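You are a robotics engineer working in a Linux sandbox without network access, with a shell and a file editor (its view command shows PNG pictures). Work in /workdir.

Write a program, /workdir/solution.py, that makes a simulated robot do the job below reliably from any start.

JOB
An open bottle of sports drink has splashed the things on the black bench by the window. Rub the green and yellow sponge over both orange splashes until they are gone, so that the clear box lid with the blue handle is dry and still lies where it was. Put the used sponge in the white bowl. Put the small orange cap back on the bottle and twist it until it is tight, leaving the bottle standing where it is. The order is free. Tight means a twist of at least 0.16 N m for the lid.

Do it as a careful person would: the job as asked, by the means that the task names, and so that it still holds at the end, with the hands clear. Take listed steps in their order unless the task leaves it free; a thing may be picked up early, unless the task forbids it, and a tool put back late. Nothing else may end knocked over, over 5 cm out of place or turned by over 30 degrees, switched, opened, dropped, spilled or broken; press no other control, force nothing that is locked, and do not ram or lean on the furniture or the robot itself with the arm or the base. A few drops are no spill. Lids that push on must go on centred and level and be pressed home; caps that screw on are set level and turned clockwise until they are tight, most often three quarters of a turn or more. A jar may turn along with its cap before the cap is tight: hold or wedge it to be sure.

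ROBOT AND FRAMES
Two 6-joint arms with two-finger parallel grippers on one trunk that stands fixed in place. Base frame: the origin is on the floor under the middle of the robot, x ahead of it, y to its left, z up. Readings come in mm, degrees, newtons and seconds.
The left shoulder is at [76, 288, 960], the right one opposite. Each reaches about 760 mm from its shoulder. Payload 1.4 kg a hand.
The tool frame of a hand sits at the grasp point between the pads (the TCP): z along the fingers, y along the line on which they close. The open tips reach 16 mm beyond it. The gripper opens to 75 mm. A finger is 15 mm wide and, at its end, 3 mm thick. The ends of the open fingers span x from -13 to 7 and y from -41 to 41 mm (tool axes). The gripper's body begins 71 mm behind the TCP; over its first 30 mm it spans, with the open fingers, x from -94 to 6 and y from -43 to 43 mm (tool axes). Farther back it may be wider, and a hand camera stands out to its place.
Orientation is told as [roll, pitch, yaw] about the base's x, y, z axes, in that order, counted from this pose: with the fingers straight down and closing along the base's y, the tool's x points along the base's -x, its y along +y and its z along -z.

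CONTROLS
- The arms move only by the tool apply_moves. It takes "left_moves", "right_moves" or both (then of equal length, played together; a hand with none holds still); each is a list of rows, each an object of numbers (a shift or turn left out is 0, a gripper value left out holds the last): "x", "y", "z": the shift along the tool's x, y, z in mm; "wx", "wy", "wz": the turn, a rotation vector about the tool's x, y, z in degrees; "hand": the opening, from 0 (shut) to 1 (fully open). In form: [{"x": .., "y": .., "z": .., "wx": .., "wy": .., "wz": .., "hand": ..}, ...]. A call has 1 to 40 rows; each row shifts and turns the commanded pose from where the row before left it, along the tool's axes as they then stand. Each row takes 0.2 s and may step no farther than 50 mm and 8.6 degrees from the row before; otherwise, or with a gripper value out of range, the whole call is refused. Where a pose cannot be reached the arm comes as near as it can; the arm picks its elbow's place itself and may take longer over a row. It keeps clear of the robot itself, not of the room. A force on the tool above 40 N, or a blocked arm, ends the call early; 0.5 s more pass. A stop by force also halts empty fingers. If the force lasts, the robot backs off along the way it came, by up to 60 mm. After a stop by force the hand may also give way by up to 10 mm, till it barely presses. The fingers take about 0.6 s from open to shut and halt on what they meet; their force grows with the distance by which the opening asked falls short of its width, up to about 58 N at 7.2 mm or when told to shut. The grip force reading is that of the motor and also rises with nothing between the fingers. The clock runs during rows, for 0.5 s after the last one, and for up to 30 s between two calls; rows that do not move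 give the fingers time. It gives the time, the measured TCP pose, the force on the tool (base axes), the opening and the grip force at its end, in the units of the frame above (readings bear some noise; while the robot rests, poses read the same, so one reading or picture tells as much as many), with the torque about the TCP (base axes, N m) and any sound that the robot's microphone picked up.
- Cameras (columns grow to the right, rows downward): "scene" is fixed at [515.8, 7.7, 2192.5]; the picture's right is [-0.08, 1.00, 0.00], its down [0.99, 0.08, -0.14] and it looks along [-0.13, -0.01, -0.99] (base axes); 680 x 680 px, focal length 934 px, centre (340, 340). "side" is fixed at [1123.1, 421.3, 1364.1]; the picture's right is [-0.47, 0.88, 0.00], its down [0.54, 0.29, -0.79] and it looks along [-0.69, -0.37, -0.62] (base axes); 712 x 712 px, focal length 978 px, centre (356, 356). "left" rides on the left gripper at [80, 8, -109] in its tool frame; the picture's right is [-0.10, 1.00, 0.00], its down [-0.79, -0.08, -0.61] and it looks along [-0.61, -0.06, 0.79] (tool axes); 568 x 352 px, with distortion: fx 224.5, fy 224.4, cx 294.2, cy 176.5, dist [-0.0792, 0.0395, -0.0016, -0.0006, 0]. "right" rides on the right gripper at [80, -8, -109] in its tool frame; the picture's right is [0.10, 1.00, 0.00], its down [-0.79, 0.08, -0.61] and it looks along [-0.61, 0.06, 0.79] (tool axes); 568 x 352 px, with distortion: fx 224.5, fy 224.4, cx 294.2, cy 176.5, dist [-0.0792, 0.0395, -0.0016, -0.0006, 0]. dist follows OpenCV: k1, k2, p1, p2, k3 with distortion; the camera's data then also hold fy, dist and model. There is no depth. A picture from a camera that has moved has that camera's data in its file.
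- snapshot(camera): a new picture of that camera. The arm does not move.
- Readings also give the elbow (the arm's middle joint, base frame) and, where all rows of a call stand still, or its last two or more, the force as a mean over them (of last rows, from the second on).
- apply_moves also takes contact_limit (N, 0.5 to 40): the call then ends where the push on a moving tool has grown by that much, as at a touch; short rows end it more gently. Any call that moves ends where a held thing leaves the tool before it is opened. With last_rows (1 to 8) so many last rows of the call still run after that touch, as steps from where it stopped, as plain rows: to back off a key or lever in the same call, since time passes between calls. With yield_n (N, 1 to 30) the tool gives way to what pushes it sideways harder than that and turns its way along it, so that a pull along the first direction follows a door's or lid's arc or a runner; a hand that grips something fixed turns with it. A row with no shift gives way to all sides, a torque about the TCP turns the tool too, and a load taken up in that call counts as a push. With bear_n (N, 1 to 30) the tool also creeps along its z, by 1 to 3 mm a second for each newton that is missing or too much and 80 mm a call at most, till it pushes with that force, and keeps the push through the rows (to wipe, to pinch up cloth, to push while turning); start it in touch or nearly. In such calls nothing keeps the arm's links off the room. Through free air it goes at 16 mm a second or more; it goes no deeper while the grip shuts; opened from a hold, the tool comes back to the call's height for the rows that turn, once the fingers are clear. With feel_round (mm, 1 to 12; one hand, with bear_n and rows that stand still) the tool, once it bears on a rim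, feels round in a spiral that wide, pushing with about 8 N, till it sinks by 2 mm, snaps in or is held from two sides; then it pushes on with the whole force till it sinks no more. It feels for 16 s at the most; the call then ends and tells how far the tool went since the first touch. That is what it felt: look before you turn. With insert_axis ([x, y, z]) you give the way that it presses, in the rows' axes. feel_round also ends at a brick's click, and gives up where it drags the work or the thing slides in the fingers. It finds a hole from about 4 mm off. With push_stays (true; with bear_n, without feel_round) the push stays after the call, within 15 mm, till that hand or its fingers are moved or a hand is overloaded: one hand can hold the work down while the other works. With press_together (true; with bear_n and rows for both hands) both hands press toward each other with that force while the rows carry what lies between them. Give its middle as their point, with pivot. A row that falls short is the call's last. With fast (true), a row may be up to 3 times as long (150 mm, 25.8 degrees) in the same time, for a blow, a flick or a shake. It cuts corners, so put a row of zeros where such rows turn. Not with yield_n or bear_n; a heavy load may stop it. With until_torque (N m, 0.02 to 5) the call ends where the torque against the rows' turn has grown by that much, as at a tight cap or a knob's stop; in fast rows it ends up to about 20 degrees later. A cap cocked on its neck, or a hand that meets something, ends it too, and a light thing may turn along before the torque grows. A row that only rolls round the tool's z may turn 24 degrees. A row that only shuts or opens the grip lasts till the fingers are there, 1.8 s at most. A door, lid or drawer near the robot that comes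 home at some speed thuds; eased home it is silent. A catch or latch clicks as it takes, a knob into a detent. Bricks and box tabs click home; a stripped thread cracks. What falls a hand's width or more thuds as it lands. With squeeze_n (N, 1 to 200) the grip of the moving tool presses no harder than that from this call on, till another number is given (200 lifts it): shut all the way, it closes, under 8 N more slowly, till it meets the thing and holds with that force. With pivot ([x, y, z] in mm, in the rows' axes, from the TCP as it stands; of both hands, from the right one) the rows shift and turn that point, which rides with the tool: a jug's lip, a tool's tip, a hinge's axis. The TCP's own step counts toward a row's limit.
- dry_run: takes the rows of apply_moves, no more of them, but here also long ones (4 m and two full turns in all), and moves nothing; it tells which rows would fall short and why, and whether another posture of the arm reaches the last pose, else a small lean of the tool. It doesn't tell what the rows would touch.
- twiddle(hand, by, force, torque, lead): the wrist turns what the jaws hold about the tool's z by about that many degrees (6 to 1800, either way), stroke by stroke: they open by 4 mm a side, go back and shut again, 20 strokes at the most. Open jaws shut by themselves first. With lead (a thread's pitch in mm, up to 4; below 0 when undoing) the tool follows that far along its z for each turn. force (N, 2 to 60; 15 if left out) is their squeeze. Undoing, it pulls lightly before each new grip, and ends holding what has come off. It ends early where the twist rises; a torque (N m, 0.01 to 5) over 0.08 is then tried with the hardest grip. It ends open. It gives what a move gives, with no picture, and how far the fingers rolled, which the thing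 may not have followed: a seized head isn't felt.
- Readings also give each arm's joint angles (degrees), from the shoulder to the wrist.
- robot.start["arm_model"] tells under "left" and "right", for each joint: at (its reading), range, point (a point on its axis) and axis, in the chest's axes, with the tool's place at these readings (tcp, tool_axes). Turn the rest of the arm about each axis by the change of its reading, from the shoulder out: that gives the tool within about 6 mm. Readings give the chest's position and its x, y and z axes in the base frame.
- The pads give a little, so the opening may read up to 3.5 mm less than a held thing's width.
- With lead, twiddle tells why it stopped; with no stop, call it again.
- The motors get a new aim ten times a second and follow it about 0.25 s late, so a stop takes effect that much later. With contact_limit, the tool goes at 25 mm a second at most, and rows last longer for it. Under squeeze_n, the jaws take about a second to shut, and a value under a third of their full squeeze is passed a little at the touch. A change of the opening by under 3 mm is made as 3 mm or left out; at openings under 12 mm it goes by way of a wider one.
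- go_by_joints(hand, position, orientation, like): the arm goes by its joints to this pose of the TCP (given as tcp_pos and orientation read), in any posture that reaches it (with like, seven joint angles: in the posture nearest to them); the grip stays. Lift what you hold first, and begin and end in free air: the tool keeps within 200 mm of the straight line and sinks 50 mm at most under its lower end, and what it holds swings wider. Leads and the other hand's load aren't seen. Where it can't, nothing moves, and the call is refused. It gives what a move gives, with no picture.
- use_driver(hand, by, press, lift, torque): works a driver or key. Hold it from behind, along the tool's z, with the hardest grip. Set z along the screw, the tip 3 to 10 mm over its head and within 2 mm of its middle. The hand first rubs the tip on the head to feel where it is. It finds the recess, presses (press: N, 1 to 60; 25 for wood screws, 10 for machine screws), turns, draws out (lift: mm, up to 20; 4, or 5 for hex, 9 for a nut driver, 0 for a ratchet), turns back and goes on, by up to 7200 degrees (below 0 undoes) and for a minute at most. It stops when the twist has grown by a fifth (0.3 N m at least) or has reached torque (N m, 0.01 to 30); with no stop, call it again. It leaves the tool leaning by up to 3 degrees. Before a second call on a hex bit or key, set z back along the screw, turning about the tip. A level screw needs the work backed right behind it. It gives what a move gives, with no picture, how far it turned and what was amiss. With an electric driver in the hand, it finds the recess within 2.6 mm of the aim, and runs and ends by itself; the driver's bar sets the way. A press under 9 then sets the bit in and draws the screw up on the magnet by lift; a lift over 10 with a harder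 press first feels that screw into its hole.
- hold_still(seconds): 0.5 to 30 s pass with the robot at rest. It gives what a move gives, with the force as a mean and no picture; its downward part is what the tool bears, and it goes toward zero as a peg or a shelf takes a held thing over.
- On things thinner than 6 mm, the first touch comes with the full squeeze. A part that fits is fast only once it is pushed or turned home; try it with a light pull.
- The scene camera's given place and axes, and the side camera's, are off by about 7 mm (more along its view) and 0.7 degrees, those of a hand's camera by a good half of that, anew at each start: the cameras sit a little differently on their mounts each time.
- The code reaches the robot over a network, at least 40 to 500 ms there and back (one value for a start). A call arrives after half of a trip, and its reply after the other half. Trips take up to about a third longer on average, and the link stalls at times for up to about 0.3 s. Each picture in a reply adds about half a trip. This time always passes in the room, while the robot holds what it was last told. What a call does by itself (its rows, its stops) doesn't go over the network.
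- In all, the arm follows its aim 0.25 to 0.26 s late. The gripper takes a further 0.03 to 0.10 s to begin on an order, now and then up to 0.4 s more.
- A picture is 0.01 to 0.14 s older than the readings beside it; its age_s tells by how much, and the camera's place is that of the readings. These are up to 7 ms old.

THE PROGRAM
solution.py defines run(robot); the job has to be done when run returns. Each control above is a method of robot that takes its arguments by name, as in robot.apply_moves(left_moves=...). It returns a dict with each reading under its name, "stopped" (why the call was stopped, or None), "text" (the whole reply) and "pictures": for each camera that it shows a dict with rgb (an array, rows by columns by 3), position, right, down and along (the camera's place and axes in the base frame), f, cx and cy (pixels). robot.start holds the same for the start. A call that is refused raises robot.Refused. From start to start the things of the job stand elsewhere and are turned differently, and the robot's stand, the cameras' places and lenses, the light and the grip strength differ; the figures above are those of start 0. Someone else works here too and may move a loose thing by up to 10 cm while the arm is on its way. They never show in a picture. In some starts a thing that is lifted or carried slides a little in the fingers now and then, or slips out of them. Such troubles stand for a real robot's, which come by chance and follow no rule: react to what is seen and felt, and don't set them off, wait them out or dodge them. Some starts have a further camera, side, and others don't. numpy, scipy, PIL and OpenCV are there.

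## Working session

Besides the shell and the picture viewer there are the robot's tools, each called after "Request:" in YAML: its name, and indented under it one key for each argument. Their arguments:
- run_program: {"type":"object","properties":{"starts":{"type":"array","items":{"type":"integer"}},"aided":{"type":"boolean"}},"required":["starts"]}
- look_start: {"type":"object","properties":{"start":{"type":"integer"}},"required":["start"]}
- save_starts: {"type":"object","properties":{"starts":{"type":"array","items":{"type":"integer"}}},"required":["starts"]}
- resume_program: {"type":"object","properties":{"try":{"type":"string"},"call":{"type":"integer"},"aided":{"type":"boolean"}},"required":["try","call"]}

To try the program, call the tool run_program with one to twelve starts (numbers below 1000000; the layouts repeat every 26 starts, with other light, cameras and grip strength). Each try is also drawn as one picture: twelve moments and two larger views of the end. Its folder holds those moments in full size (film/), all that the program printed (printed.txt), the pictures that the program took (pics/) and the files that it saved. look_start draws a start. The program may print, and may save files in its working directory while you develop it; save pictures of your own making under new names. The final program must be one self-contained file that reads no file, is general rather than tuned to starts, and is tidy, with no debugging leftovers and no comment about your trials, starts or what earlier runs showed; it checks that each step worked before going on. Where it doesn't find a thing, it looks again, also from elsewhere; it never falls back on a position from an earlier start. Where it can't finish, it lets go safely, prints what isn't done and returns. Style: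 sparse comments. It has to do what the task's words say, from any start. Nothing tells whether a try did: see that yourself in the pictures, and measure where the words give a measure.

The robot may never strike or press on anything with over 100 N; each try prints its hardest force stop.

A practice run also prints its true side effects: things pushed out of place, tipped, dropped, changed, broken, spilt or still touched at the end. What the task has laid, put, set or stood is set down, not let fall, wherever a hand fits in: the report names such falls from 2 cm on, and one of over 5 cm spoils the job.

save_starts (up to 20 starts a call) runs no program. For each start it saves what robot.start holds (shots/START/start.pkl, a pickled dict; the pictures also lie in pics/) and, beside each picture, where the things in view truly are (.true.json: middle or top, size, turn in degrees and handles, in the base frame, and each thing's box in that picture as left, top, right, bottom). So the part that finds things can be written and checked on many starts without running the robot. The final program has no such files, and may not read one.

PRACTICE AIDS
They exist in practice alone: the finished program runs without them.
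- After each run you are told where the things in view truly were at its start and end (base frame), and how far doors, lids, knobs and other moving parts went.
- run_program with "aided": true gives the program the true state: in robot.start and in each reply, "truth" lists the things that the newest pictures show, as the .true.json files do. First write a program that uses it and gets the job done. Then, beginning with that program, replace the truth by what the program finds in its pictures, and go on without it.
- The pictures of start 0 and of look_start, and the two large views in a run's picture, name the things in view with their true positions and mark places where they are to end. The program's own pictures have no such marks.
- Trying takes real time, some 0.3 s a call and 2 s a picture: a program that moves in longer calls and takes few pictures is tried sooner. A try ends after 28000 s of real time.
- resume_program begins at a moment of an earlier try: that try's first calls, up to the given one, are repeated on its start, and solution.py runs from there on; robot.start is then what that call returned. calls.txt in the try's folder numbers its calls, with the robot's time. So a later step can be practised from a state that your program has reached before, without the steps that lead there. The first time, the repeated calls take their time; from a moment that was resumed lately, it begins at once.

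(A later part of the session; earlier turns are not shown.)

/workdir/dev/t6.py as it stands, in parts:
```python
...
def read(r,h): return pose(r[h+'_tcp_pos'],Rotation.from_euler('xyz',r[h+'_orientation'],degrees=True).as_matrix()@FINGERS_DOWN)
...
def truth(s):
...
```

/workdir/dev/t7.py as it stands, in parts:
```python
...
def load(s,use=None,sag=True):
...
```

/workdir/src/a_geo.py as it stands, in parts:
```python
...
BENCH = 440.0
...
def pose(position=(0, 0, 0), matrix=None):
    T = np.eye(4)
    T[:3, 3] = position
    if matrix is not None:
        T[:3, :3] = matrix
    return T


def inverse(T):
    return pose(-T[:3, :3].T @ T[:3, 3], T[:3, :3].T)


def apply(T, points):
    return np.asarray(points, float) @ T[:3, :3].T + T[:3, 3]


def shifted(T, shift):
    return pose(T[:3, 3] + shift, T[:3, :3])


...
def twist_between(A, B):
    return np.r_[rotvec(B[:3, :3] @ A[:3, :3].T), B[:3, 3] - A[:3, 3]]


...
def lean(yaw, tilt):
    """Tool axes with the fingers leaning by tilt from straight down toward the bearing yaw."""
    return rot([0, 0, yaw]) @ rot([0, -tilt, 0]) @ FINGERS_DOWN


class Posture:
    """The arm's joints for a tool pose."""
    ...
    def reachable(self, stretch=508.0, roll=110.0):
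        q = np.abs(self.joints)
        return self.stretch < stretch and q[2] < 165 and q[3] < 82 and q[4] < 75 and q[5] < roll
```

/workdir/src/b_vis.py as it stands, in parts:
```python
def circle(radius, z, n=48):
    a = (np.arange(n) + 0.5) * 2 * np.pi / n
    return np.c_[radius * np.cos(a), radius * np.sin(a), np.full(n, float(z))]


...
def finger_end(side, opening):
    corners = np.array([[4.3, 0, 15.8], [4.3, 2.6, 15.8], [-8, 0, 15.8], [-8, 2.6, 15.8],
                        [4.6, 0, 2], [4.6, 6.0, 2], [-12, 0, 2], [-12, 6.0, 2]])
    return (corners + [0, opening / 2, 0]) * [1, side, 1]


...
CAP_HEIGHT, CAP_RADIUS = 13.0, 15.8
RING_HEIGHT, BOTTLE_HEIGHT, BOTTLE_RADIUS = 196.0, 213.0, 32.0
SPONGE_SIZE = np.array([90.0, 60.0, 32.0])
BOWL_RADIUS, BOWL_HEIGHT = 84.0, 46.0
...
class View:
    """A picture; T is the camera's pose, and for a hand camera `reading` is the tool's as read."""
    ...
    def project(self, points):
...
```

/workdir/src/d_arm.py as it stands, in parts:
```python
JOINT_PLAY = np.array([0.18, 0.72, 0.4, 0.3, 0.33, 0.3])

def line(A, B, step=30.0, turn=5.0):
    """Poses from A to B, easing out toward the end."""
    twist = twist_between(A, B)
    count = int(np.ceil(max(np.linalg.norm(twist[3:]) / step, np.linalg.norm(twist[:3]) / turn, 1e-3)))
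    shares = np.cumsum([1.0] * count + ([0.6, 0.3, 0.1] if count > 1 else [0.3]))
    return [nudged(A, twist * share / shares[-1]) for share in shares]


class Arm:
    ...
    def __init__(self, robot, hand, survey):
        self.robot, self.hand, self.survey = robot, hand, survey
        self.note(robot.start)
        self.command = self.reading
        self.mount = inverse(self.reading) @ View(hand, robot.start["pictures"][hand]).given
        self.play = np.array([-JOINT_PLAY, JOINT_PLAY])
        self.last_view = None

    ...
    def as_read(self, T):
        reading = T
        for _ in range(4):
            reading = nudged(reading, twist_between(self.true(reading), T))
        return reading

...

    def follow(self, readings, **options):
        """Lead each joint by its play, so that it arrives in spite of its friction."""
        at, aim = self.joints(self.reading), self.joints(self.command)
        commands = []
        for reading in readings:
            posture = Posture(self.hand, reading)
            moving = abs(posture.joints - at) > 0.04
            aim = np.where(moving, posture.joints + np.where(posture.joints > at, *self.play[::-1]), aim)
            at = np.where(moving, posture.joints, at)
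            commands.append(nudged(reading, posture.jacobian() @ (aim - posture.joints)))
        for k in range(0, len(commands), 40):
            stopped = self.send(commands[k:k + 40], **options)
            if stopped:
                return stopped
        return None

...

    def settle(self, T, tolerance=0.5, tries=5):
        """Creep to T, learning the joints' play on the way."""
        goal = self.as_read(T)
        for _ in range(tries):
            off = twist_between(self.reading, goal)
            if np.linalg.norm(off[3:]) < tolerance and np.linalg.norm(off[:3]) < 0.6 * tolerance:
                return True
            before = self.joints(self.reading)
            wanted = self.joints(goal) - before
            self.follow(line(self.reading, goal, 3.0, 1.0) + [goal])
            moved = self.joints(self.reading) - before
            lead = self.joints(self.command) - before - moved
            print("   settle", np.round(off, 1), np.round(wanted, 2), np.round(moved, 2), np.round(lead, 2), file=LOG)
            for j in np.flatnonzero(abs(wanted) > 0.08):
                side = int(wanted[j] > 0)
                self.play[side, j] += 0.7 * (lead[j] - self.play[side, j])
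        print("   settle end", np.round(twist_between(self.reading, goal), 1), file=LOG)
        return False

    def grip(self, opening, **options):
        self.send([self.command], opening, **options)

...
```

```bash
cd /workdir; cat runs/005_start24/log.txt | cut -c1-190 | head -170
```

```text
move [400, -150, 800] [-0.2 -0.5 -0.1  3.3  0.8 -0.4]
   settle [-0.2 -0.5 -0.1  3.3  0.8 -0.4] [ 0.08  0.33 -0.58 -0.14 -0.37  0.18] [ 0.03  0.54 -0.85 -0.5  -0.1   0.03] [ 0.2   0.51 -0.12  0.07 -0.59  0.44]
   settle [-0.4  0.3 -0.1 -2.3 -1.3  0.6] [ 0.04 -0.21  0.27  0.36 -0.26  0.14] [ 0.01 -0.03  0.42  0.15 -0.01  0.01] [ 0.21 -0.89  0.24  0.51 -0.77  0.5 ]
   settle [-0.2 -0.2 -0.1  0.7 -0.2  1.6] [ 0.03 -0.17 -0.15  0.21 -0.26  0.13] [ 0.11  0.03 -0.13  0.73 -0.5   0.31] [ 0.1  -0.99 -0.2  -0.06 -0.45  0.26]
   settle [ 0.5 -0.6  0.1  2.6  1.1  1. ] [-0.08 -0.21 -0.01 -0.52  0.25 -0.18] [-0.11 -0.26 -0.01 -0.29  0.32 -0.01] [-0.13 -0.87 -0.21 -0.27  0.26 -0.46]
   settle [-0.  -0.2  0.2  0.8  0.2 -0.5] [ 0.03  0.05 -0.01 -0.23 -0.07 -0.16] [-0.06  0.1   0.02 -0.27 -0.17 -0.36] [-0.07  0.52 -0.23 -0.17 -0.42 -0.18]
   settle [ 0.1  0.  -0.1 -0.2  1.   0.4] [ 0.09 -0.04 -0.03  0.03  0.09  0.19] [ 0.2  -0.09 -0.06 -0.15  0.21  0.5 ] [ 0.05 -0.83 -0.19 -0.03  0.14  0.01]
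   settle end [-0.2  0.2  0.2 -0.6 -1.6 -0.3]
False [[-0.18, -0.9, -0.2, -0.18, -0.53, -0.25], [0.09, 0.58, 0.29, 0.09, 0.18, 0.1]]
 small [0, 0, -20] [-0.2  0.2  0.1 -0.4  0.6 -0.4]
   settle [-0.2  0.2  0.1 -0.4  0.6 -0.4] [ 0.15  0.24 -0.3   0.31 -0.11  0.05] [ 0.13  0.13  0.07 -0.08 -0.06  0.03] [ 0.08  0.69 -0.58  0.48 -0.56  0.12]
   settle [-0.1  0.1 -0.   0.4  0.2  0.7] [ 0.03  0.11 -0.37  0.39 -0.06  0.03] [ 0.01  0.05 -0.1   0.18 -0.06  0.01] [ 0.07  0.69 -0.74  0.58 -0.53  0.12]
   settle [0.  0.  0.  0.6 0.4 0.6] [ 0.02  0.06 -0.27  0.21  0.    0.02] [-0.01  0.02 -0.03  0.01  0.   -0.01] [ 0.08  0.72 -0.9   0.72 -0.53  0.12]
   settle [0.  0.  0.  0.5 0.4 0.6] [ 0.03  0.04 -0.24  0.2   0.    0.03] [-0.03  0.1  -0.24  0.14  0.    0.07] [ 0.11  0.63 -0.84  0.72 -0.53  0.06]
   settle end [ 0.   0.   0.1 -0.2  0.3  0.4]
False
 small [0, 0, -5] [ 0.5 -0.5 -0.2  2.9  1.6  0.8]
   settle [ 0.5 -0.5 -0.2  2.9  1.6  0.8] [-0.08 -0.05 -0.23 -0.36  0.29  0.13] [-0.07 -0.3  -0.52 -0.37  0.29  0.13] [-0.15 -0.6  -0.54 -0.19  0.14  0.11]
   settle [-0.2  0.5 -0.  -2.5 -1.  -2.4] [-0.    0.25  0.29  0.   -0.   -0.  ] [-0.11  0.08  0.43 -0.23  0.11 -0.  ] [-0.05  0.83  0.1   0.04  0.03  0.11]
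   settle [-0.2  0.2  0.1 -0.7  0.1 -0.5] [ 0.1   0.17 -0.14  0.23 -0.11  0.  ] [ 0.09  0.34 -0.23  0.76 -0.3  -0.01] [ 0.07  0.59 -0.51  0.16 -0.33  0.12]
   settle [ 0.4 -0.5 -0.   1.8  1.4  0.4] [ 0.01 -0.17  0.09 -0.54  0.19  0.01] [ 0.12 -0.27  0.06 -0.58  0.12  0.02] [-0.05 -0.74  0.16 -0.14  0.23  0.11]
   settle end [-0.   0.2 -0.1 -0.5 -0.7 -0.7]
False
 small [2, 0, 0] [ 0.   0.   0.   0.7  0.4 -0.8]
   settle [ 0.   0.   0.   0.7  0.4 -0.8] [ 0.02  0.24 -0.24 -0.01  0.    0.02] [0. 0. 0. 0. 0. 0.] [-0.16  0.89 -0.79  0.32  0.19 -0.21]
   settle [ 0.   0.   0.   0.7  0.4 -0.8] [ 0.02  0.24 -0.24 -0.01  0.    0.02] [-0.    0.35 -0.23  0.1  -0.02 -0.  ] [-0.16  0.71 -0.73  0.23  0.21 -0.21]
   settle [ 0.1 -0.2 -0.   0.7  0.5  0.6] [ 0.02 -0.11 -0.   -0.11  0.02  0.02] [-0.03  0.07 -0.53 -0.08  0.01  0.07] [-0.13 -0.91 -0.22 -0.17  0.21 -0.28]
   settle [-0.1  0.3  0.1 -2.7 -0.7 -0.5] [ 0.05 -0.18  0.53 -0.03  0.02 -0.05] [-0.01 -0.31  0.44 -0.34  0.25 -0.31] [ 0.13 -0.74  0.23  0.17 -0.04  0.01]
   settle end [-0.4  0.4 -0.2 -2.  -0.9 -0.9]
False
 small [0, -2, 0] [ 0.1 -0.1  0.1  0.5  0.4 -0.2]
   settle [ 0.1 -0.1  0.1  0.5  0.4 -0.2] [ 0.01  0.03 -0.03 -0.13  0.06 -0.09] [ 0.   -0.02  0.01 -0.03  0.09  0.  ] [-0.17 -0.67  0.16 -0.24  0.16 -0.32]
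   settle [-0.  -0.1  0.1  0.5  0.1 -0.3] [ 0.01  0.05 -0.04 -0.11 -0.04 -0.09] [-0.03  0.03  0.12 -0.37  0.02 -0.03] [-0.14  0.76  0.03  0.08  0.13 -0.34]
   settle [-0.1  0.1  0.1 -0.2  0.   0.5] [ 0.04  0.02 -0.15  0.26 -0.06 -0.06] [ 0.13  0.3  -0.41  0.5  -0.17 -0.27] [-0.02  0.46 -0.43  0.09 -0.27 -0.1 ]
   settle [ 0.2 -0.2 -0.3  0.3  0.   0.8] [-0.09 -0.28  0.26 -0.24  0.12  0.21] [-0.09 -0.17  0.16 -0.16  0.15  0.11] [-0.16 -0.88  0.3  -0.09  0.14  0.21]
   settle end [ 0.  -0.1 -0.1  0.1  0.   0.3]
False
 small [0, 0, -8] [ 0.2 -0.7  0.1  2.9  1.1  0.9]
   settle [ 0.2 -0.7  0.1  2.9  1.1  0.9] [ 0.03 -0.16 -0.09 -0.47 -0.06 -0.06] [-0.04 -0.15 -0.5  -0.13 -0.19 -0.03] [-0.09 -0.84 -0.1  -0.39 -0.24 -0.34]
   settle [ 0.1  0.1  0.1 -1.5  0.3 -1.3] [ 0.07 -0.02  0.41 -0.34  0.13 -0.03] [ 0.21 -0.46  0.97 -1.    0.14 -0.19] [-0.08 -0.37 -0.3   0.37  0.12 -0.14]
   settle [-0.2  0.5 -0.3 -0.1 -0.9 -0.6] [-0.14  0.44 -0.56  0.66 -0.01  0.16] [-0.14  0.28 -0.19  0.63  0.06  0.26] [-0.13  0.91 -0.61  0.19  0.06  0.04]
   settle [-0.  -0.2  0.1  1.8  0.4  0.1] [ 0.    0.16 -0.38  0.03 -0.07 -0.1 ] [-0.04  0.61 -0.55  0.24 -0.21 -0.04] [-0.09  0.38 -0.32 -0.05 -0.24 -0.36]
   settle end [ 0.3 -0.4  0.1  0.9  1.   2.1]
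False
 small [0, 0, 25] [ 0.1 -0.2 -0.1  1.1  0.9  1.4]
   settle [ 0.1 -0.2 -0.1  1.1  0.9  1.4] [ 0.04 -0.1  -0.23  0.11  0.02  0.14] [ 0.09 -0.05 -0.26  0.09  0.02 -0.01] [ 0.03 -0.85 -0.36  0.17  0.1   0.2 ]
True
creep [ 0.  -0.1  0.   0.4  0.2  0.3]
move [420, -250, 740] [ 0.2  0.4 -0.1 -2.2  0.2 -3. ]
   settle [ 0.2  0.4 -0.1 -2.2  0.2 -3. ] [-0.03  0.43  0.17 -0.18  0.21  0.1 ] [ 0.05  0.41 -0.02  0.21  0.14  0.06] [-0.23  0.54  0.05 -0.22  0.18  0.17]
   settle [ 0.1 -0.2 -0.1  0.2 -0.3 -0.5] [-0.09  0.02  0.19 -0.4   0.07  0.04] [ 0.    0.    0.03 -0.03 -0.    0.  ] [-0.21  0.54  0.15 -0.47  0.22  0.17]
   settle [ 0.1 -0.2 -0.1  0.3 -0.3 -0.4] [-0.09  0.02  0.16 -0.36  0.07  0.04] [-0.18  0.08  0.01 -0.64 -0.01  0.09] [-0.08  0.46  0.21 -0.08  0.23  0.07]
   settle [ 0.   0.4  0.2 -2.1  0.5 -0.3] [ 0.09 -0.06  0.15  0.27  0.08 -0.06] [ 0.24 -0.14  0.16  0.44  0.06 -0.12] [-0.1  -0.75  0.12  0.02  0.17 -0.28]
   settle [ 0.1 -0.1 -0.2  0.6 -0.8 -0.3] [-0.15  0.08 -0.01 -0.16  0.02  0.06] [-0.3   0.06  0.11 -0.15  0.31  0.  ] [ 0.06  0.54  0.   -0.14 -0.14  0.21]
   settle [-0.2 -0.1 -0.   0.9  0.2  0.3] [ 0.14  0.02 -0.13 -0.01 -0.29  0.06] [ 0.13 -0.01 -0.02 -0.06 -0.48  0.22] [-0.06  0.55 -0.45 -0.08 -0.21 -0.01]
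   settle end [ 0.1 -0.   0.2  0.5  0.6  0.2]
False [[0.01, -0.85, -0.42, -0.15, -0.26, -0.35], [-0.06, 0.53, 0.14, 0.06, 0.17, 0.17]]
 small [0, 0, -20] [ 0.1  0.3 -0.1  0.6  0.  -1.1]
   settle [ 0.1  0.3 -0.1  0.6  0.  -1.1] [-0.05  0.39 -0.45  0.31  0.06  0.11] [-0.05  0.25 -0.21  0.25  0.19  0.01] [ 0.01  0.67 -0.67  0.12  0.03  0.24]
   settle [-0.1 -0.  -0.1  1.1 -0.2 -0.1] [-0.01  0.14 -0.24  0.06 -0.12  0.09] [ 0.06  0.01  0.05 -0.23 -0.14  0.26] [-0.04  0.72 -0.89  0.38 -0.22  0.03]
   settle [-0.   0.1  0.1  0.7 -0.4  0. ] [-0.06  0.13 -0.3   0.29  0.02 -0.17] [ 0.03  0.21 -0.42 -0.    0.01 -0.32] [-0.07  0.58 -0.68  0.4  -0.23 -0.16]
   settle [ 0.   0.4 -0.2 -1.8 -0.7 -0.1] [-0.09 -0.08  0.12  0.29  0.01  0.15] [-0.02 -0.03  0.02  0.12  0.03  0.05] [-0.04 -0.88  0.2   0.47 -0.26  0.14]
   settle end [-0.   0.2 -0.2 -1.2 -0.6 -0.1]
False
 small [0, 0, -5] [-0.   0.2 -0.1 -0.6  0.1  0. ]
   settle [-0.   0.2 -0.1 -0.6  0.1  0. ] [ 0.03  0.01 -0.09  0.28 -0.02  0.09] [ 0.03  0.1  -0.4   0.52  0.01  0.  ] [-0.01  0.51 -0.39  0.19 -0.26  0.19]
   settle [-0.   0.  -0.1 -1.1 -0.2 -0.3] [-0.01 -0.09  0.31 -0.24 -0.03  0.09] [-0.   -0.36  0.72 -0.61 -0.08  0.22] [-0.   -0.57 -0.24  0.23 -0.18  0.02]
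   settle [-0.   0.2  0.1  0.5  0.1 -0.6] [-0.    0.27 -0.41  0.37  0.05 -0.13] [ 0.02  0.16 -0.22  0.2   0.08 -0.1 ] [-0.02  0.73 -0.67  0.43  0.13 -0.22]
   settle [-0.1  0.1 -0.   0.3 -0.2 -0.2] [-0.02  0.11 -0.18  0.17 -0.03 -0.03] [0. 0. 0. 0. 0. 0.] [-0.02  0.78 -0.81  0.52  0.13 -0.22]
   settle end [-0.1  0.1 -0.   0.3 -0.2 -0.2]
False
 small [2, 0, 0] [-0.1  0.1 -0.   0.  -0.5  0.7]
   settle [-0.1  0.1 -0.   0.  -0.5  0.7] [-0.06 -0.1  -0.09  0.29 -0.02 -0.07] [-0.11 -0.13 -0.47  0.48  0.24 -0.19] [ 0.04 -0.58 -0.36  0.28 -0.1  -0.09]
   settle [-0.2  0.2 -0.1 -2.3 -0.6 -1.3] [ 0.05  0.03  0.38 -0.19 -0.25  0.11] [ 0.03 -0.06  0.22 -0.11 -0.14  0.02] [-0.05 -0.52  0.04  0.04 -0.35  0.13]
   settle [-0.1  0.2 -0.1 -1.3 -0.3 -1. ] [ 0.02  0.09  0.16 -0.08 -0.11  0.09] [ 0.1   0.05  0.4  -0.28 -0.39  0.26] [-0.15  0.78 -0.3   0.29 -0.01 -0.08]
   settle [0.2 0.  0.2 0.9 0.3 0.4] [-0.08  0.04 -0.25  0.21  0.28 -0.17] [ 0.05  0.07  0.01  0.07  0.1  -0.16] [-0.13  0.75 -0.74  0.48  0.34 -0.19]
   settle end [ 0.2 -0.1 -0.1  1.6 -0.1  0.9]
False
 small [0, -2, 0] [-0.1 -0.   0.1 -0.4 -1.8 -0.1]
   settle [-0.1 -0.   0.1 -0.4 -1.8 -0.1] [-0.24 -0.07  0.19 -0.12  0.02 -0.32] [ 0.03 -0.05  0.01 -0.1  -0.07  0.05] [-0.3  -0.61 -0.04  0.08  0.37 -0.57]
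   settle [-0.   0.1  0.1 -0.9 -1.9 -0.4] [-0.28 -0.02  0.18 -0.01  0.08 -0.37] [-0.29 -0.27  0.38 -0.07  0.09 -0.27] [-0.21 -0.33 -0.29  0.15  0.26 -0.55]
   settle [-0.   0.1  0.1  0.3  0.  -0.9] [ 0.01  0.25 -0.2   0.06 -0.01 -0.1 ] [-0.23  0.11 -0.15  0.17  0.32 -0.71] [ 0.03  0.91 -0.72  0.32 -0.06  0.11]
   settle [-0.1  0.  -0.4  0.   1.  -0.6] [ 0.24  0.13 -0.05 -0.11 -0.33  0.61] [ 0.02  0.4  -0.1  -0.61  0.05  0.25] [ 0.16  0.57 -0.65  0.61 -0.48  0.34]
   settle end [-0.3  0.3 -0.2 -1.5  0.4  1.1]
False
 small [0, 0, -8] [ 0.  -0.2 -0.   1.   0.3  0.2]
   settle [ 0.  -0.2 -0.   1.   0.3  0.2] [ 0.03 -0.   -0.02 -0.21 -0.03  0.06] [-0.   -0.01 -0.03  0.03  0.   -0.  ] [ 0.1   0.67 -0.65  0.21 -0.39  0.28]
   settle [ 0.  -0.2 -0.   0.9  0.3  0.1] [ 0.04  0.01  0.   -0.24 -0.03  0.07] [0. 0. 0. 0. 0. 0.] [ 0.1   0.67 -0.65  0.04 -0.39  0.28]
   settle [ 0.  -0.2 -0.   0.9  0.3  0.1] [ 0.04  0.01  0.   -0.24 -0.03  0.07] [ 0.01  0.12 -0.24 -0.02 -0.06  0.03] [ 0.09  0.55 -0.42 -0.1  -0.33  0.25]
   settle [ 0.  -0.1 -0.  -0.5  0.2  0.1] [ 0.02 -0.11  0.24 -0.22  0.03  0.03] [-0.14 -0.07  0.12 -0.36  0.03  0.  ] [ 0.23 -0.62 -0.12  0.1  -0.36  0.24]
   settle end [-0.   0.2  0.1 -1.5  0.9 -0.2]
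False
 small [0, 0, 25] [-0.   0.2  0.  -1.1  0.4 -0.5]
   settle [-0.   0.2  0.  -1.1  0.4 -0.5] [ 0.08  0.05  0.04  0.13 -0.01  0.05] [ 0.03  0.02  0.27  0.14 -0.01  0.06] [ 0.13  0.7  -0.4   0.39 -0.36  0.21]
   settle [ 0.  -0.2  0.1  1.7  0.5  0.6] [ 0.05  0.03 -0.23 -0.02 -0.   -0.02] [-0.02  0.19 -0.38  0.28 -0.03 -0.03] [ 0.18  0.5  -0.56  0.12 -0.33  0.24]
   settle [ 0.1 -0.3  0.1  0.7  0.6  0.7] [ 0.07 -0.16  0.15 -0.3   0.03  0.01] [-0.01 -0.03 -0.04 -0.03  0.04  0.  ] [ 0.18 -0.71 -0.01 -0.21 -0.37  0.24]
   settle [ 0.  -0.2  0.1  0.2  0.5  0.4] [ 0.08 -0.14  0.18 -0.27 -0.01  0.01] [ 0.03 -0.18  0.08 -0.13 -0.03  0.06] [ 0.15 -0.59  0.04 -0.27 -0.35  0.18]
   settle end [-0.   0.   0.1 -0.4  0.3 -0.5]
False
creep [0.  0.  0.  0.  0.1 0.2]
move [480, -100, 600] [-0.1  0.2 -0.  -2.5 -0.1 -1.7]
   settle [-0.1  0.2 -0.  -2.5 -0.1 -1.7] [ 0.14  0.09  0.34 -0.19 -0.09  0.16] [ 0.06 -0.    0.23 -0.11 -0.06 -0.03] [ 0.2   0.72  0.11 -0.3  -0.37  0.41]
   settle [-0.   0.1 -0.1 -1.2  0.2 -1. ] [ 0.08  0.09  0.11 -0.08 -0.03  0.18] [ 0.12  0.01  0.21 -0.11 -0.01  0.12] [ 0.12  0.77 -0.07 -0.22 -0.35  0.42]
   settle [-0.   0.  -0.1  0.3 -0.2 -0.3] [-0.04  0.08 -0.11  0.03 -0.02  0.06] [-0.1   0.08 -0.17 -0.04  0.1   0.18] [ 0.22  0.74 -0.52 -0.18 -0.45  0.27]
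   settle [-0.2  0.1  0.1 -0.8 -0.3 -0.3] [ 0.06  0.    0.07  0.06 -0.12 -0.11] [-0.01 -0.08  0.33 -0.02 -0.1  -0.08] [ 0.2   0.83 -0.32  0.48 -0.35 -0.08]
   settle [ 0.  -0.1  0.1  0.8  1.   0.2] [ 0.08  0.08 -0.26  0.08 -0.02 -0.03] [ 0.1  -0.   -0.31  0.38 -0.26 -0.09] [ 0.1   0.81 -0.51  0.1  -0.1   0.01]
   settle [ 0.3 -0.   0.   0.1  0.7 -0.6] [-0.02  0.08  0.05 -0.29  0.24  0.06] [ 0.01  0.07  0.13 -0.61  0.37  0.07] [ 0.09  0.79 -0.12  0.09  0.14  0.38]
   settle end [-0.2  0.2 -0.1 -0.4 -0.9  0. ]
False [[-0.21, -0.62, -0.52, -0.01, -0.36, -0.08], [0.13, 0.79, -0.02, 0.19, 0.18, 0.4]]
 small [0, 0, -20] [-0.1 -0.2  0.2  2.5  1.1  0.4]
   settle [-0.1 -0.2  0.2  2.5  1.1  0.4] [ 0.04  0.23 -0.72  0.31 -0.1  -0.17] [ 0.07  0.17 -0.36  0.15 -0.21 -0.03] [ 0.09  0.85 -0.89  0.36 -0.22 -0.18]
   settle [ 0.1 -0.1  0.1  1.5  0.7  0.6] [-0.03  0.06 -0.35  0.16  0.11 -0.14] [ 0.03 -0.   -0.35  0.09  0.2  -0.19] [ 0.06  0.88 -0.79  0.35  0.07 -0.07]
   settle [-0.1  0.1 -0.1 -0.3 -0.9 -0.5] [-0.06  0.06 -0.    0.07 -0.08  0.05] [-0.17  0.05 -0.26  0.03 -0.07  0.29] [-0.09  0.84 -0.54  0.37 -0.26  0.16]
   settle [-0.2  0.3  0.3 -2.4 -0.4 -1. ] [ 0.11  0.01  0.26  0.04 -0.02 -0.24] [ 0.13 -0.01  0.82 -0.29  0.03 -0.2 ] [ 0.09  0.87 -0.61  0.68 -0.29 -0.13]
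   settle end [ 0.  -0.2 -0.   2.6  0.9  1.4]
False
 small [0, 0, -5] [ 0.2  0.   0.1 -0.2 -0.2 -0.6]
   settle [ 0.2  0.   0.1 -0.2 -0.2 -0.6] [-0.08  0.05  0.11 -0.22  0.22 -0.08] [-0.2   0.15 -0.15  0.17  0.15  0.02] [-0.08  0.74 -0.22 -0.38  0.17 -0.2 ]
   settle [ 0.1 -0.2  0.2 -0.2  1.1  0.2] [ 0.12 -0.1   0.25 -0.38  0.07 -0.1 ] [ 0.05 -0.07  0.07 -0.48  0.23 -0.19] [ 0.14 -0.61 -0.12 -0.16 -0.03 -0.07]
   settle [-0.2  0.2 -0.1 -1.5 -0.6 -0.4] [ 0.06 -0.03  0.19  0.1  -0.16  0.08] [ 0.13 -0.05  0.16 -0.07 -0.18  0.5 ] [ 0.04 -0.56 -0.16  0.49 -0.21 -0.04]
   settle [-0.2  0.2  0.3 -0.6 -1.2 -0.3] [-0.07  0.01  0.02  0.17  0.01 -0.42] [-0.16 -0.03  0.59 -0.25  0.04 -0.4 ] [-0.01 -0.52 -0.76  0.83 -0.25 -0.12]
   settle end [ 0.  -0.1  0.1  1.8  1.6  1.2]
False
 small [2, 0, 0] [ 0.1 -0.1  0.1  0.6 -0.2 -0.1]
   settle [ 0.1 -0.1  0.1  0.6 -0.2 -0.1] [-0.08  0.02  0.01 -0.17  0.13 -0.19] [ 0.04  0.09 -0.32 -0.41  0.02 -0.02] [-0.22  0.77 -0.49  0.09  0.23 -0.28]
   settle [-0.2  0.5  0.1 -2.4 -2.1 -0.7] [-0.13 -0.07  0.33  0.24  0.11 -0.17] [-0.23 -0.08  0.71  0.34  0.24 -0.41] [-0.08 -0.58 -0.56  0.58  0.04  0.03]
   settle [ 0.2 -0.5 -0.2  2.8  2.1  1.3] [ 0.11  0.   -0.38 -0.11 -0.13  0.25] [ 0.17 -0.03 -0.41 -0.04 -0.15  0.02] [ 0.03 -0.52 -0.8  -0.02 -0.21  0.28]
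   settle [ 0.1  0.  -0.3  0.  -0.3 -0.3] [-0.06  0.03  0.03 -0.07  0.02  0.23] [-0.07  0.01 -0.06 -0.34 -0.08  0.18] [-0.09 -0.49 -0.78  0.29 -0.13  0.27]
   settle end [-0.1  0.4 -0.  -2.  -0.5 -0.7]
False
 small [0, -2, 0] [-0.2  0.2  0.  -0.4 -1.3 -0.3]
   settle [-0.2  0.2  0.  -0.4 -1.3 -0.3] [-0.08  0.04 -0.05  0.24 -0.08 -0.15] [ 0.03 -0.01  0.02  0.33 -0.09 -0.04] [-0.2  -0.5  -0.9   0.55 -0.19 -0.13]
   settle [ 0.  -0.1  0.   0.9 -0.6 -0.1] [-0.11  0.05 -0.07 -0.08  0.01 -0.11] [-0.08  0.16 -0.35 -0.54  0.01 -0.05] [-0.12  0.73 -0.51  0.47 -0.19 -0.14]
   settle [-0.3  0.6  0.  -2.9 -1.7 -0.4] [-0.03 -0.11  0.28  0.45  0.   -0.06] [-0.08 -0.09  0.2   0.52 -0.01 -0.02] [-0.04 -0.58 -0.42  0.5  -0.18 -0.15]
   settle [-0.  -0.   0.1 -0.4  0.3 -0.1] [ 0.05 -0.01  0.08 -0.07  0.02 -0.04] [ 0.03  0.01  0.02 -0.02 -0.01  0.03] [ 0.07 -0.57 -0.41  0.3  -0.17 -0.21]
   settle end [-0.  -0.   0.1 -0.2  0.1  0. ]
False
 small [0, 0, -8] [ 0.1  0.   0.  -0.8 -0.7 -1. ]
   settle [ 0.1  0.   0.  -0.8 -0.7 -1. ] [-0.07  0.03  0.3  -0.36  0.12 -0.07] [-0.1  -0.    0.07 -0.3   0.11  0.07] [-0.07  0.85 -0.22  0.27  0.07 -0.25]
   settle [-0.1  0.2  0.2 -1.7 -0.6 -1. ] [ 0.03  0.04  0.23 -0.06  0.01 -0.14] [ 0.   -0.03  0.24 -0.12  0.06 -0.08] [-0.07  0.88 -0.31  0.37  0.01 -0.15]
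   settle [-0.1  0.1  0.1 -0.6 -0.2 -0.5] [ 0.03  0.06 -0.01  0.06 -0.05 -0.05] [-0.01  0.11  0.    0.23 -0.11  0.02] [-0.06  0.79 -0.34  0.35 -0.13 -0.21]
   settle [ 0.1 -0.2  0.1  0.8  0.9  0.5] [ 0.04 -0.04 -0.02 -0.17  0.07 -0.08] [ 0.08 -0.02 -0.24  0.29  0.26 -0.11] [ 0.02 -0.61 -0.11 -0.12 -0.13 -0.09]
   settle end [-0.  -0.3 -0.1  0.7 -0.6 -0.2]
False
 small [0, 0, 25] [-0.1 -0.2 -0.1  0.  -0.2  1.6]
   settle [-0.1 -0.2 -0.1  0.  -0.2  1.6] [ 0.04 -0.38  0.46 -0.24 -0.19  0.11] [ 0.1  -0.12 -0.   -0.05 -0.12  0.17] [-0.   -0.84  0.15 -0.18 -0.27  0.17]
   settle [-0.1 -0.  -0.  -0.7 -1.2  0.6] [-0.06 -0.26  0.47 -0.18 -0.08 -0.06] [-0.14 -0.03  0.11  0.04 -0.09  0.07] [-0.03 -0.99  0.35 -0.35 -0.22 -0.26]
   settle [ 0.  -0.1  0.2 -0.5  0.4  0.8] [ 0.08 -0.24  0.35 -0.23  0.02 -0.13] [ 0.14 -0.2   0.42 -0.23  0.02 -0.06] [-0.02 -0.94  0.16 -0.27 -0.23 -0.19]
   settle [ 0.  -0.1  0.   0.9 -0.2  0.5] [-0.06 -0.04 -0.07 -0.   -0.01 -0.07] [-0.12 -0.15 -0.07 -0.51  0.02 -0.09] [-0.05 -0.73 -0.85  0.25 -0.25 -0.14]
   settle end [-0.3  0.6  0.  -2.8 -0.9 -1.3]
False
creep [ 0.11 -0.08 -0.06  0.6   0.2   0.6 ]
move [400, -200, 760] [ 0.2 -0.  -0.4  0.4  0.2 -2.1]
   settle [ 0.2 -0.  -0.4  0.4  0.2 -2.1] [-0.11  0.3   0.08 -0.44  0.22  0.29] [-0.09  0.16 -0.06 -0.52  0.17 -0.09] [-0.12  0.98  0.29 -0.19  0.13  0.57]
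   settle [-0.   0.4 -0.4 -1.6 -0.1 -1.1] [-0.02  0.13  0.14  0.09  0.05  0.38] [ 0.07  0.63  0.    0.64 -0.08  0.17] [-0.19  0.43  0.35 -0.07  0.24  0.67]
   settle [ 0.3 -0.9 -0.3  3.2  0.6  2.2] [-0.09 -0.49  0.14 -0.56  0.13  0.21] [-0.04 -0.47  0.31 -0.47  0.11  0.46] [-0.14 -0.94  0.14 -0.28  0.12  0.33]
   settle [ 0.1 -0.3  0.2  1.6 -0.1  0.6] [-0.05 -0.03 -0.17 -0.08  0.02 -0.25] [-0.04 -0.26 -0.54 -0.18  0.06 -0.24] [-0.14 -0.64 -0.4  -0.15  0.07 -0.19]
   settle [-0.2  0.7 -0.  -3.7 -1.  -2.4] [-0.02  0.23  0.37  0.1  -0.04 -0.01] [ 0.03  0.13  0.45  0.24 -0.33  0.03] [-0.16  0.66  0.11 -0.07  0.04 -0.22]
   settle [ 0.3 -0.1  0.   0.7  0.7 -0.3] [-0.04  0.1  -0.08 -0.14  0.29 -0.05] [-0.12  0.23 -0.39  0.11  0.36 -0.12] [-0.05  0.48 -0.2  -0.4   0.05 -0.1 ]
   settle end [-0.  -0.1 -0.  -0.7  0.2 -0.3]
False [[-0.13, -0.94, -0.29, -0.34, -0.25, -0.18], [0.06, 0.53, 0.13, -0.02, 0.07, 0.41]]
 small [0, 0, -20] [ 0.1  0.3 -0.  -1.2 -1.1 -0.6]
   settle [ 0.1  0.3 -0.  -1.2 -1.1 -0.6] [-0.18  0.09  0.07  0.13  0.13 -0.18] [-0.21  0.09  0.08  0.11 -0.02 -0.31] [-0.1   0.51  0.1  -0.03  0.18 -0.05]
   settle [ 0.1  0.  -0.1 -0.1  0.7  0.1] [ 0.04  0.   -0.01  0.02  0.14  0.14] [ 0.03 -0.07  0.18 -0.25  0.01  0.33] [-0.12  0.59 -0.08  0.22  0.25  0.19]
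   settle [ 0.1  0.2  0.2 -0.2  0.3  0.3] [ 0.01  0.07 -0.19  0.27  0.13 -0.19] [-0.02  0.06 -0.06 -0.06  0.22 -0.12] [-0.1   0.52 -0.43  0.3   0.11 -0.16]
   settle [-0.1  0.2  0.1 -0.5 -0.2  0.4] [ 0.03  0.01 -0.13  0.32 -0.08 -0.07] [-0.   -0.01 -0.01  0.3  -0.16 -0.  ] [-0.1   0.53 -0.48  0.22 -0.16 -0.19]
   settle end [ 0.1 -0.1  0.1  0.5  0.5  0.2]
False
 small [0, 0, -5] [-0.4  0.9  0.1 -4.3 -0.7 -1.7]
   settle [-0.4  0.9  0.1 -4.3 -0.7 -1.7] [ 0.12  0.29  0.09  0.6  -0.2   0.02] [ 0.17  0.03  0.13  0.46 -0.25 -0.03] [ 0.01  0.74  0.06  0.33 -0.13 -0.06]
```

```bash
cd /workdir; tail -25 runs/005_start24/log.txt | cut -c1-400; python - <<'EOF'
import cv2
im=cv2.imread('/workdir/start0/pics/000_side.png')
cv2.imwrite('/workdir/dev/m0.png',cv2.resize(im[320:570,110:260],None,fx=4,fy=4,interpolation=cv2.INTER_CUBIC))
EOF
```

```text
   settle [-0.1  0.2 -0.1  0.   0.4 -1.1] [ 0.09  0.31 -0.25  0.14 -0.08  0.19] [ 0.04  0.05 -0.09  0.1  -0.22  0.24] [ 0.05  0.78 -0.72  0.3  -0.12  0.25]
   settle [ 0.1  0.2  0.1 -0.2  0.6 -1. ] [ 0.04  0.26 -0.16  0.05  0.13 -0.06] [ 0.07  0.59 -0.68  0.45  0.05 -0.33] [ 0.01  0.37 -0.11 -0.1   0.2   0.01]
   settle end [ 0.1 -0.2 -0.3 -0.7  0.1  0.3]
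False
creep [ 0.   0.   0.   0.   0.  -0.1]
time: 215.6
left_tcp_pos: [389.5, 72.9, 798.5]
left_orientation: [-0.1, -0.6, -0.2]
left_contact_force: [-0.4, -0.3, 0.1]
left_wrist_torque: [0.01, -0.01, -0.03]
left_opening: 75.0
left_grasp_force: 0.0
left_joint angles: [31.4, 45.0, 0.0, 84.0, 50.4, 90.3, 31.2]
left_elbow: [236.1, 192.1, 1147.1]
right_tcp_pos: [399.9, -201.3, 766.6]
right_orientation: [-0.3, 0.2, -30.0]
right_contact_force: [1.4, -0.7, -2.3]
right_wrist_torque: [0.01, -0.03, 0.05]
right_opening: 75.0
right_grasp_force: 0.1
right_joint angles: [11.5, 39.8, 0.0, 102.2, 38.3, 90.1, 41.5]
right_elbow: [245.2, -262.1, 1162.9]
chest position: [-0.0, -0.1, 960.1]
chest axes: [[1.0, 0.0, 0.0], [0.0, 1.0, 0.0], [0.0, 0.0, 1.0]]
[ 0.15 -0.66  0.2   0.12  0.09  0.15]
```

View /workdir/dev/m0.png

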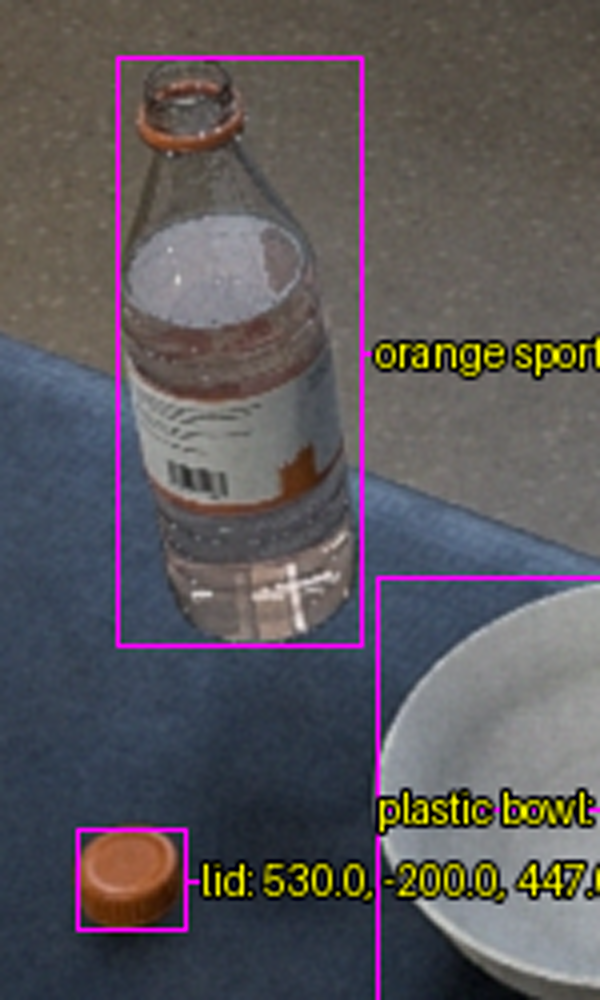

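```bash
cd /workdir; python - <<'EOF'
s=open('src/d_arm.py').read()
s=s.replace("JOINT_PLAY = np.array([0.18, 0.72, 0.4, 0.3, 0.33, 0.3])","JOINT_PLAY = np.array([0.13, 0.7, 0.33, 0.22, 0.22, 0.22])")
s=s.replace("""        self.play = np.array([-JOINT_PLAY, JOINT_PLAY])
""","")
s=s.replace("def follow(self, readings, **options):","def follow(self, readings, play=JOINT_PLAY, **options):")
s=s.replace("aim = np.where(moving, posture.joints + np.where(posture.joints > at, *self.play[::-1]), aim)","aim = np.where(moving, posture.joints + play * np.sign(posture.joints - at), aim)")
a=s.index("    def settle"); b=s.index("    def grip")
s=s[:a]+'''    def settle(self, T, tolerance=1.0, tries=6):
        """Creep to T, pulling a little harder on the joints that stick."""
        goal, play = self.as_read(T), JOINT_PLAY
        for _ in range(tries):
            off = twist_between(self.reading, goal)
            if np.linalg.norm(off[3:]) < tolerance and np.linalg.norm(off[:3]) < tolerance:
                return True
            before = self.joints(self.reading)
            self.follow(line(self.reading, goal, 3.0, 1.0), play)
            wanted, moved = self.joints(goal) - before, self.joints(self.reading) - before
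            play = np.where((abs(wanted) > 0.06) & (abs(moved) < 0.4 * abs(wanted)), play + 0.1, JOINT_PLAY)
        return False

'''+s[b:]
open('src/d_arm.py','w').write(s)
EOF
cat > src/e_room.py <<'EOF'
def hand_spheres(hand, opening):
    """Rows of centre and radius that cover the hand, in the tool frame."""
    spheres = []
    for side in (-1, 1):
        y = side * opening / 2
        for share in np.linspace(0, 1, 7):
            z, radius = 13 - 84 * share, 3 + 11 * share
            for x in np.linspace(2 - 10 * share, -6 - 62 * share, 4):
                spheres.append([x, y + side * (radius - 1), z, radius])
    spheres += [[x, y, -92, 24] for x in (-16, -44, -72) for y in (-40, 0, 40)]
    spheres += [[-44, 0, z, 42] for z in (-125, -160)]
    camera = np.array([88, 8 if hand == "left" else -8, -119])
    spheres += [[*camera, 22]] + [[*(camera + ([0, 0, -150] - camera) * share), 12] for share in (0.3, 0.55, 0.8)]
    return np.array(spheres, float)


def arm_spheres(hand, T, opening):
    spheres = hand_spheres(hand, opening)
    joints = Posture(hand, T).points
    links = np.vstack([np.linspace(joints[2], joints[3], 5), joints[3:5]])
    return np.vstack([apply(T, spheres[:, :3]), links]), np.r_[spheres[:, 3], np.full(len(links), 50.0)]


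def box_distance(points, half):
    outside = abs(points) - half
    return np.linalg.norm(np.maximum(outside, 0), axis=1) + np.minimum(outside.max(1), 0)


def distance_to(name, points):
    """Rough distance from points in a thing's frame to the thing."""
    r, z = np.hypot(points[:, 0], points[:, 1]), points[:, 2]
    if name == "bottle":
        width = np.interp(z, [145, 190], [BOTTLE_RADIUS, 17])
        return box_distance(np.c_[r - width + 32, z], [32, BOTTLE_HEIGHT + 3])
    if name == "bowl":
        return box_distance(np.c_[r, z], [BOWL_RADIUS + 1, BOWL_HEIGHT + 1])
    if name == "sponge":
        return box_distance(points, SPONGE_SIZE * [0.5, 0.5, 1])
    if name == "cap":
        return box_distance(np.c_[r, z], [CAP_RADIUS, CAP_HEIGHT])
    return box_distance(points, [106, 168, 21])


def clearance(hand, T, opening, things):
    """The least gap between the arm at T and the things, given as poses by name."""
    centres, radii = arm_spheres(hand, T, opening)
    raised = (centres - T[:3, 3]) @ T[:3, 2] < -60
    gap = (centres[raised, 2] - radii[raised]).min() - BENCH
    for name, place in things.items():
        gap = min(gap, (distance_to(name, apply(inverse(place), centres)) - radii).min())
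    return gap


def cap_grasp(cap, yaw, tilt):
    """The tool pose that has the pads on the cap's sides and the fingertips just clear of the bench."""
    T = pose(cap[:3, 3], lean(yaw, tilt))
    tip = finger_end(1, 0)[[0, 2]] @ T[:3, :3].T
    height = 3.0 - tip[:, 2].min()
    pad = T[:3, :3] @ [-2.5, 0, 15.8 - 5.0]
    return shifted(T, [-pad[0], -pad[1], height])


EOF
cat > dev/t11.py <<'EOF'
from t6 import *
exec(open('/workdir/src/e_room.py').read())
for s in range(26):
    T=truth(s); th={n:pose([*T[n],440]) for n in('bottle','bowl')}; cap=pose([*T['cap'],440])
    out=[]
    for tilt in range(0,45,5):
        best=None
        for yaw in range(-120,121,10):
            G=cap_grasp(cap,yaw,tilt)
            if not Posture('right',G).reachable(500): continue
            c=min(clearance('right',shifted(G,[0,0,h]),55,th) for h in(0,30,60,100,150,200))
            if best is None or c>best[0]: best=(round(c),yaw,tilt)
        if best: out.append(best)
    print(s,T['cap'],T['bottle'],T['bowl'],' '.join('%d:%d@%d'%(t,c,y) for c,y,t in out))
EOF
cd dev; python t11.py
```

```text
0 [ 530. -200.] [ 400. -244.] [446. -58.] 20:32@-30 25:32@60 30:25@70 35:21@70 40:18@70
1 [ 530. -200.] [ 367. -222.] [448. -61.] 20:33@40 25:35@70 30:38@70 35:41@70 40:30@70
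2 [ 530. -150.] [ 397. -209.] [441. -18.] 20:-25@10 25:31@60 30:33@70 35:27@70 40:19@70
3 [ 580. -200.] [ 503. -317.] [451. -83.] 30:28@10 35:23@0 40:21@0
4 [ 530. -200.] [ 437. -240.] [498. -68.] 20:5@50 25:1@50 30:2@-50 35:-4@-50 40:-7@-40
5 [ 530. -150.] [ 407. -173.] [489. -27.] 20:-25@20 25:7@60 30:13@70 35:14@70 40:12@70
6 [ 530. -200.] [ 375. -280.] [513. -65.] 20:9@50 25:20@70 30:25@70 35:28@70 40:30@70
7 [ 480. -150.] [ 365. -169.] [420. -10.] 0:22@-80 5:23@-70 10:30@-40 15:23@-40 20:21@100 25:21@100 30:21@100 35:21@100 40:19@90
8 [ 480. -150.] [ 386. -278.] [476. -17.] 0:29@-80 5:34@-80 10:37@-90 15:23@-70 20:27@90 25:32@90 30:36@90 35:40@90 40:30@90
9 [ 480. -250.] [ 406. -277.] [ 452. -124.] 0:-3@90 5:4@-20 10:1@-20 15:-1@50 20:-10@-10 25:-17@110 30:-16@-70 35:-15@-80 40:-17@-70
10 [ 530. -150.] [ 408. -163.] [470. -10.] 20:-15@20 25:17@50 30:16@70 35:14@70 40:14@70
11 [ 530. -200.] [ 381. -296.] [478. -50.] 20:31@-30 25:36@70 30:40@70 35:43@70 40:30@70
12 [ 530. -250.] [ 379. -306.] [ 477. -106.] 15:22@-10 20:32@-50 25:30@70 30:34@70 35:38@70 40:30@70
13 [ 530. -250.] [ 395. -341.] [ 411. -113.] 15:51@-10 20:44@-10 25:50@70 30:50@70 35:41@70 40:30@70
14 [ 530. -200.] [ 439. -245.] [448. -39.] 20:7@-10 25:0@60 30:3@-50 35:-4@-40 40:-12@-30
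15 [ 530. -150.] [ 425. -253.] [494.  -2.] 20:22@10 25:23@10 30:23@10 35:18@0 40:17@0
16 [ 530. -250.] [ 437. -364.] [ 435. -116.] 15:38@-10 20:35@-20 25:31@-10 30:27@-10 35:25@10 40:22@10
17 [ 480. -200.] [ 358. -225.] [388. -64.] 0:38@-60 5:39@-40 10:37@-40 15:33@50 20:29@100 25:29@100 30:29@100 35:28@100 40:27@90
18 [ 530 -200] [ 450. -250.] [537. -63.] 20:2@0 25:-4@60 30:-3@-50 35:-1@-50 40:-3@-50
19 [ 530. -200.] [ 373. -312.] [394. -59.] 20:54@0 25:65@70 30:56@70 35:43@70 40:30@70
20 [ 580 -200] [ 493. -288.] [519. -69.] 30:11@10 35:6@-20 40:2@-10
21 [ 530. -150.] [ 386. -240.] [470. -10.] 20:8@10 25:26@60 30:32@70 35:36@70 40:26@70
22 [ 530. -150.] [ 438. -221.] [458.  -6.] 20:-1@10 25:12@0 30:11@-30 35:4@-20 40:3@-20
23 [ 530. -150.] [ 365. -261.] [467. -28.] 20:8@20 25:12@60 30:17@70 35:19@70 40:22@70
24 [ 480. -200.] [ 384. -312.] [420. -60.] 0:43@-60 5:50@-50 10:46@-50 15:43@-60 20:44@110 25:42@110 30:36@100 35:31@100 40:23@90
25 [ 480. -200.] [ 376. -247.] [437. -69.] 0:22@-60 5:27@-40 10:21@-40 15:18@-70 20:19@110 25:19@-70 30:16@100 35:15@100 40:9@90
```

```bash
cd /workdir; python - <<'EOF'
s=open('src/e_room.py').read()
s=s.replace("z, radius = 13 - 84 * share, 3 + 11 * share","z, radius = 13 - 84 * share, 3 + 7 * share")
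s=s.replace("np.linspace(2 - 10 * share, -6 - 62 * share, 4)","np.linspace(2 - 6 * share, -6 - 68 * share, 5)")
s=s.replace("[[x, y, -92, 24] for x in (-16, -44, -72) for y in (-40, 0, 40)]","[[x, y, -88, 18] for x in (-10, -33, -55, -78) for y in (-32, 0, 32)]")
s=s.replace("[[-44, 0, z, 42] for z in (-125, -160)]","[[-44, 0, z, 36] for z in (-115, -140, -166)]")
s=s.replace("np.full(len(links), 50.0)","np.full(len(links), 40.0)")
open('src/e_room.py','w').write(s)
EOF
cd dev; cat > t12.py <<'EOF'
from t6 import *
exec(open('/workdir/src/e_room.py').read())
ims=[]
for s in (0,1,2,3,4,5,6,7,8,9,10,11):
    d=pickle.load(open(f'/workdir/shots/{s}/start.pkl','rb'))
    v=View('side',d['pictures']['side'])
    im=np.clip(255*(v.rgb/255)**.6,0,255).astype(np.uint8)[...,::-1].copy(); im=cv2.resize(im,None,fx=2,fy=2)
    for h in('left','right'):
        T=read(d,h); C,r=arm_spheres(h,T,75)
        for c,rr in zip(C,r):
            uv=v.project(c)*2; z=apply(inverse(v.T),c)[2]
            if z>50: cv2.circle(im,(int(uv[0]),int(uv[1])),int(2*rr*v.f/z),(0,255,255),1)
        uv=v.project(apply(T,[-20,0,-110]))*2
        if 200<uv[0]<im.shape[1]-200 and 200<uv[1]<im.shape[0]-200:
            ims.append(cv2.resize(im[int(uv[1])-200:int(uv[1])+200,int(uv[0])-200:int(uv[0])+200],(500,500)))
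print(len(ims))
ims=(ims*6)[:6]
cv2.imwrite('m0.png',np.vstack([np.hstack(ims[:3]),np.hstack(ims[3:6])]))
EOF
python t12.py; python t11.py | awk 'NR==5||NR==6||NR==10||NR==15||NR==19||NR==21||NR==23'
```

```text
11
4 [ 530. -200.] [ 437. -240.] [498. -68.] 20:10@-30 25:9@-40 30:9@-50 35:0@-30 40:-2@-30
5 [ 530. -150.] [ 407. -173.] [489. -27.] 20:-25@20 25:8@60 30:14@70 35:16@70 40:19@70
9 [ 480. -250.] [ 406. -277.] [ 452. -124.] 0:0@100 5:7@-30 10:4@-20 15:0@50 20:-3@110 25:-3@110 30:-3@-70 35:-4@-70 40:-8@90
14 [ 530. -200.] [ 439. -245.] [448. -39.] 20:12@-10 25:11@-40 30:9@-50 35:3@-30 40:0@-30
18 [ 530 -200] [ 450. -250.] [537. -63.] 20:4@-30 25:8@-40 30:6@-50 35:2@-40 40:1@-30
20 [ 580 -200] [ 493. -288.] [519. -69.] 30:16@10 35:14@10 40:9@10
22 [ 530. -150.] [ 438. -221.] [458.  -6.] 20:-1@10 25:22@-20 30:19@-20 35:17@-20 40:16@-20
```

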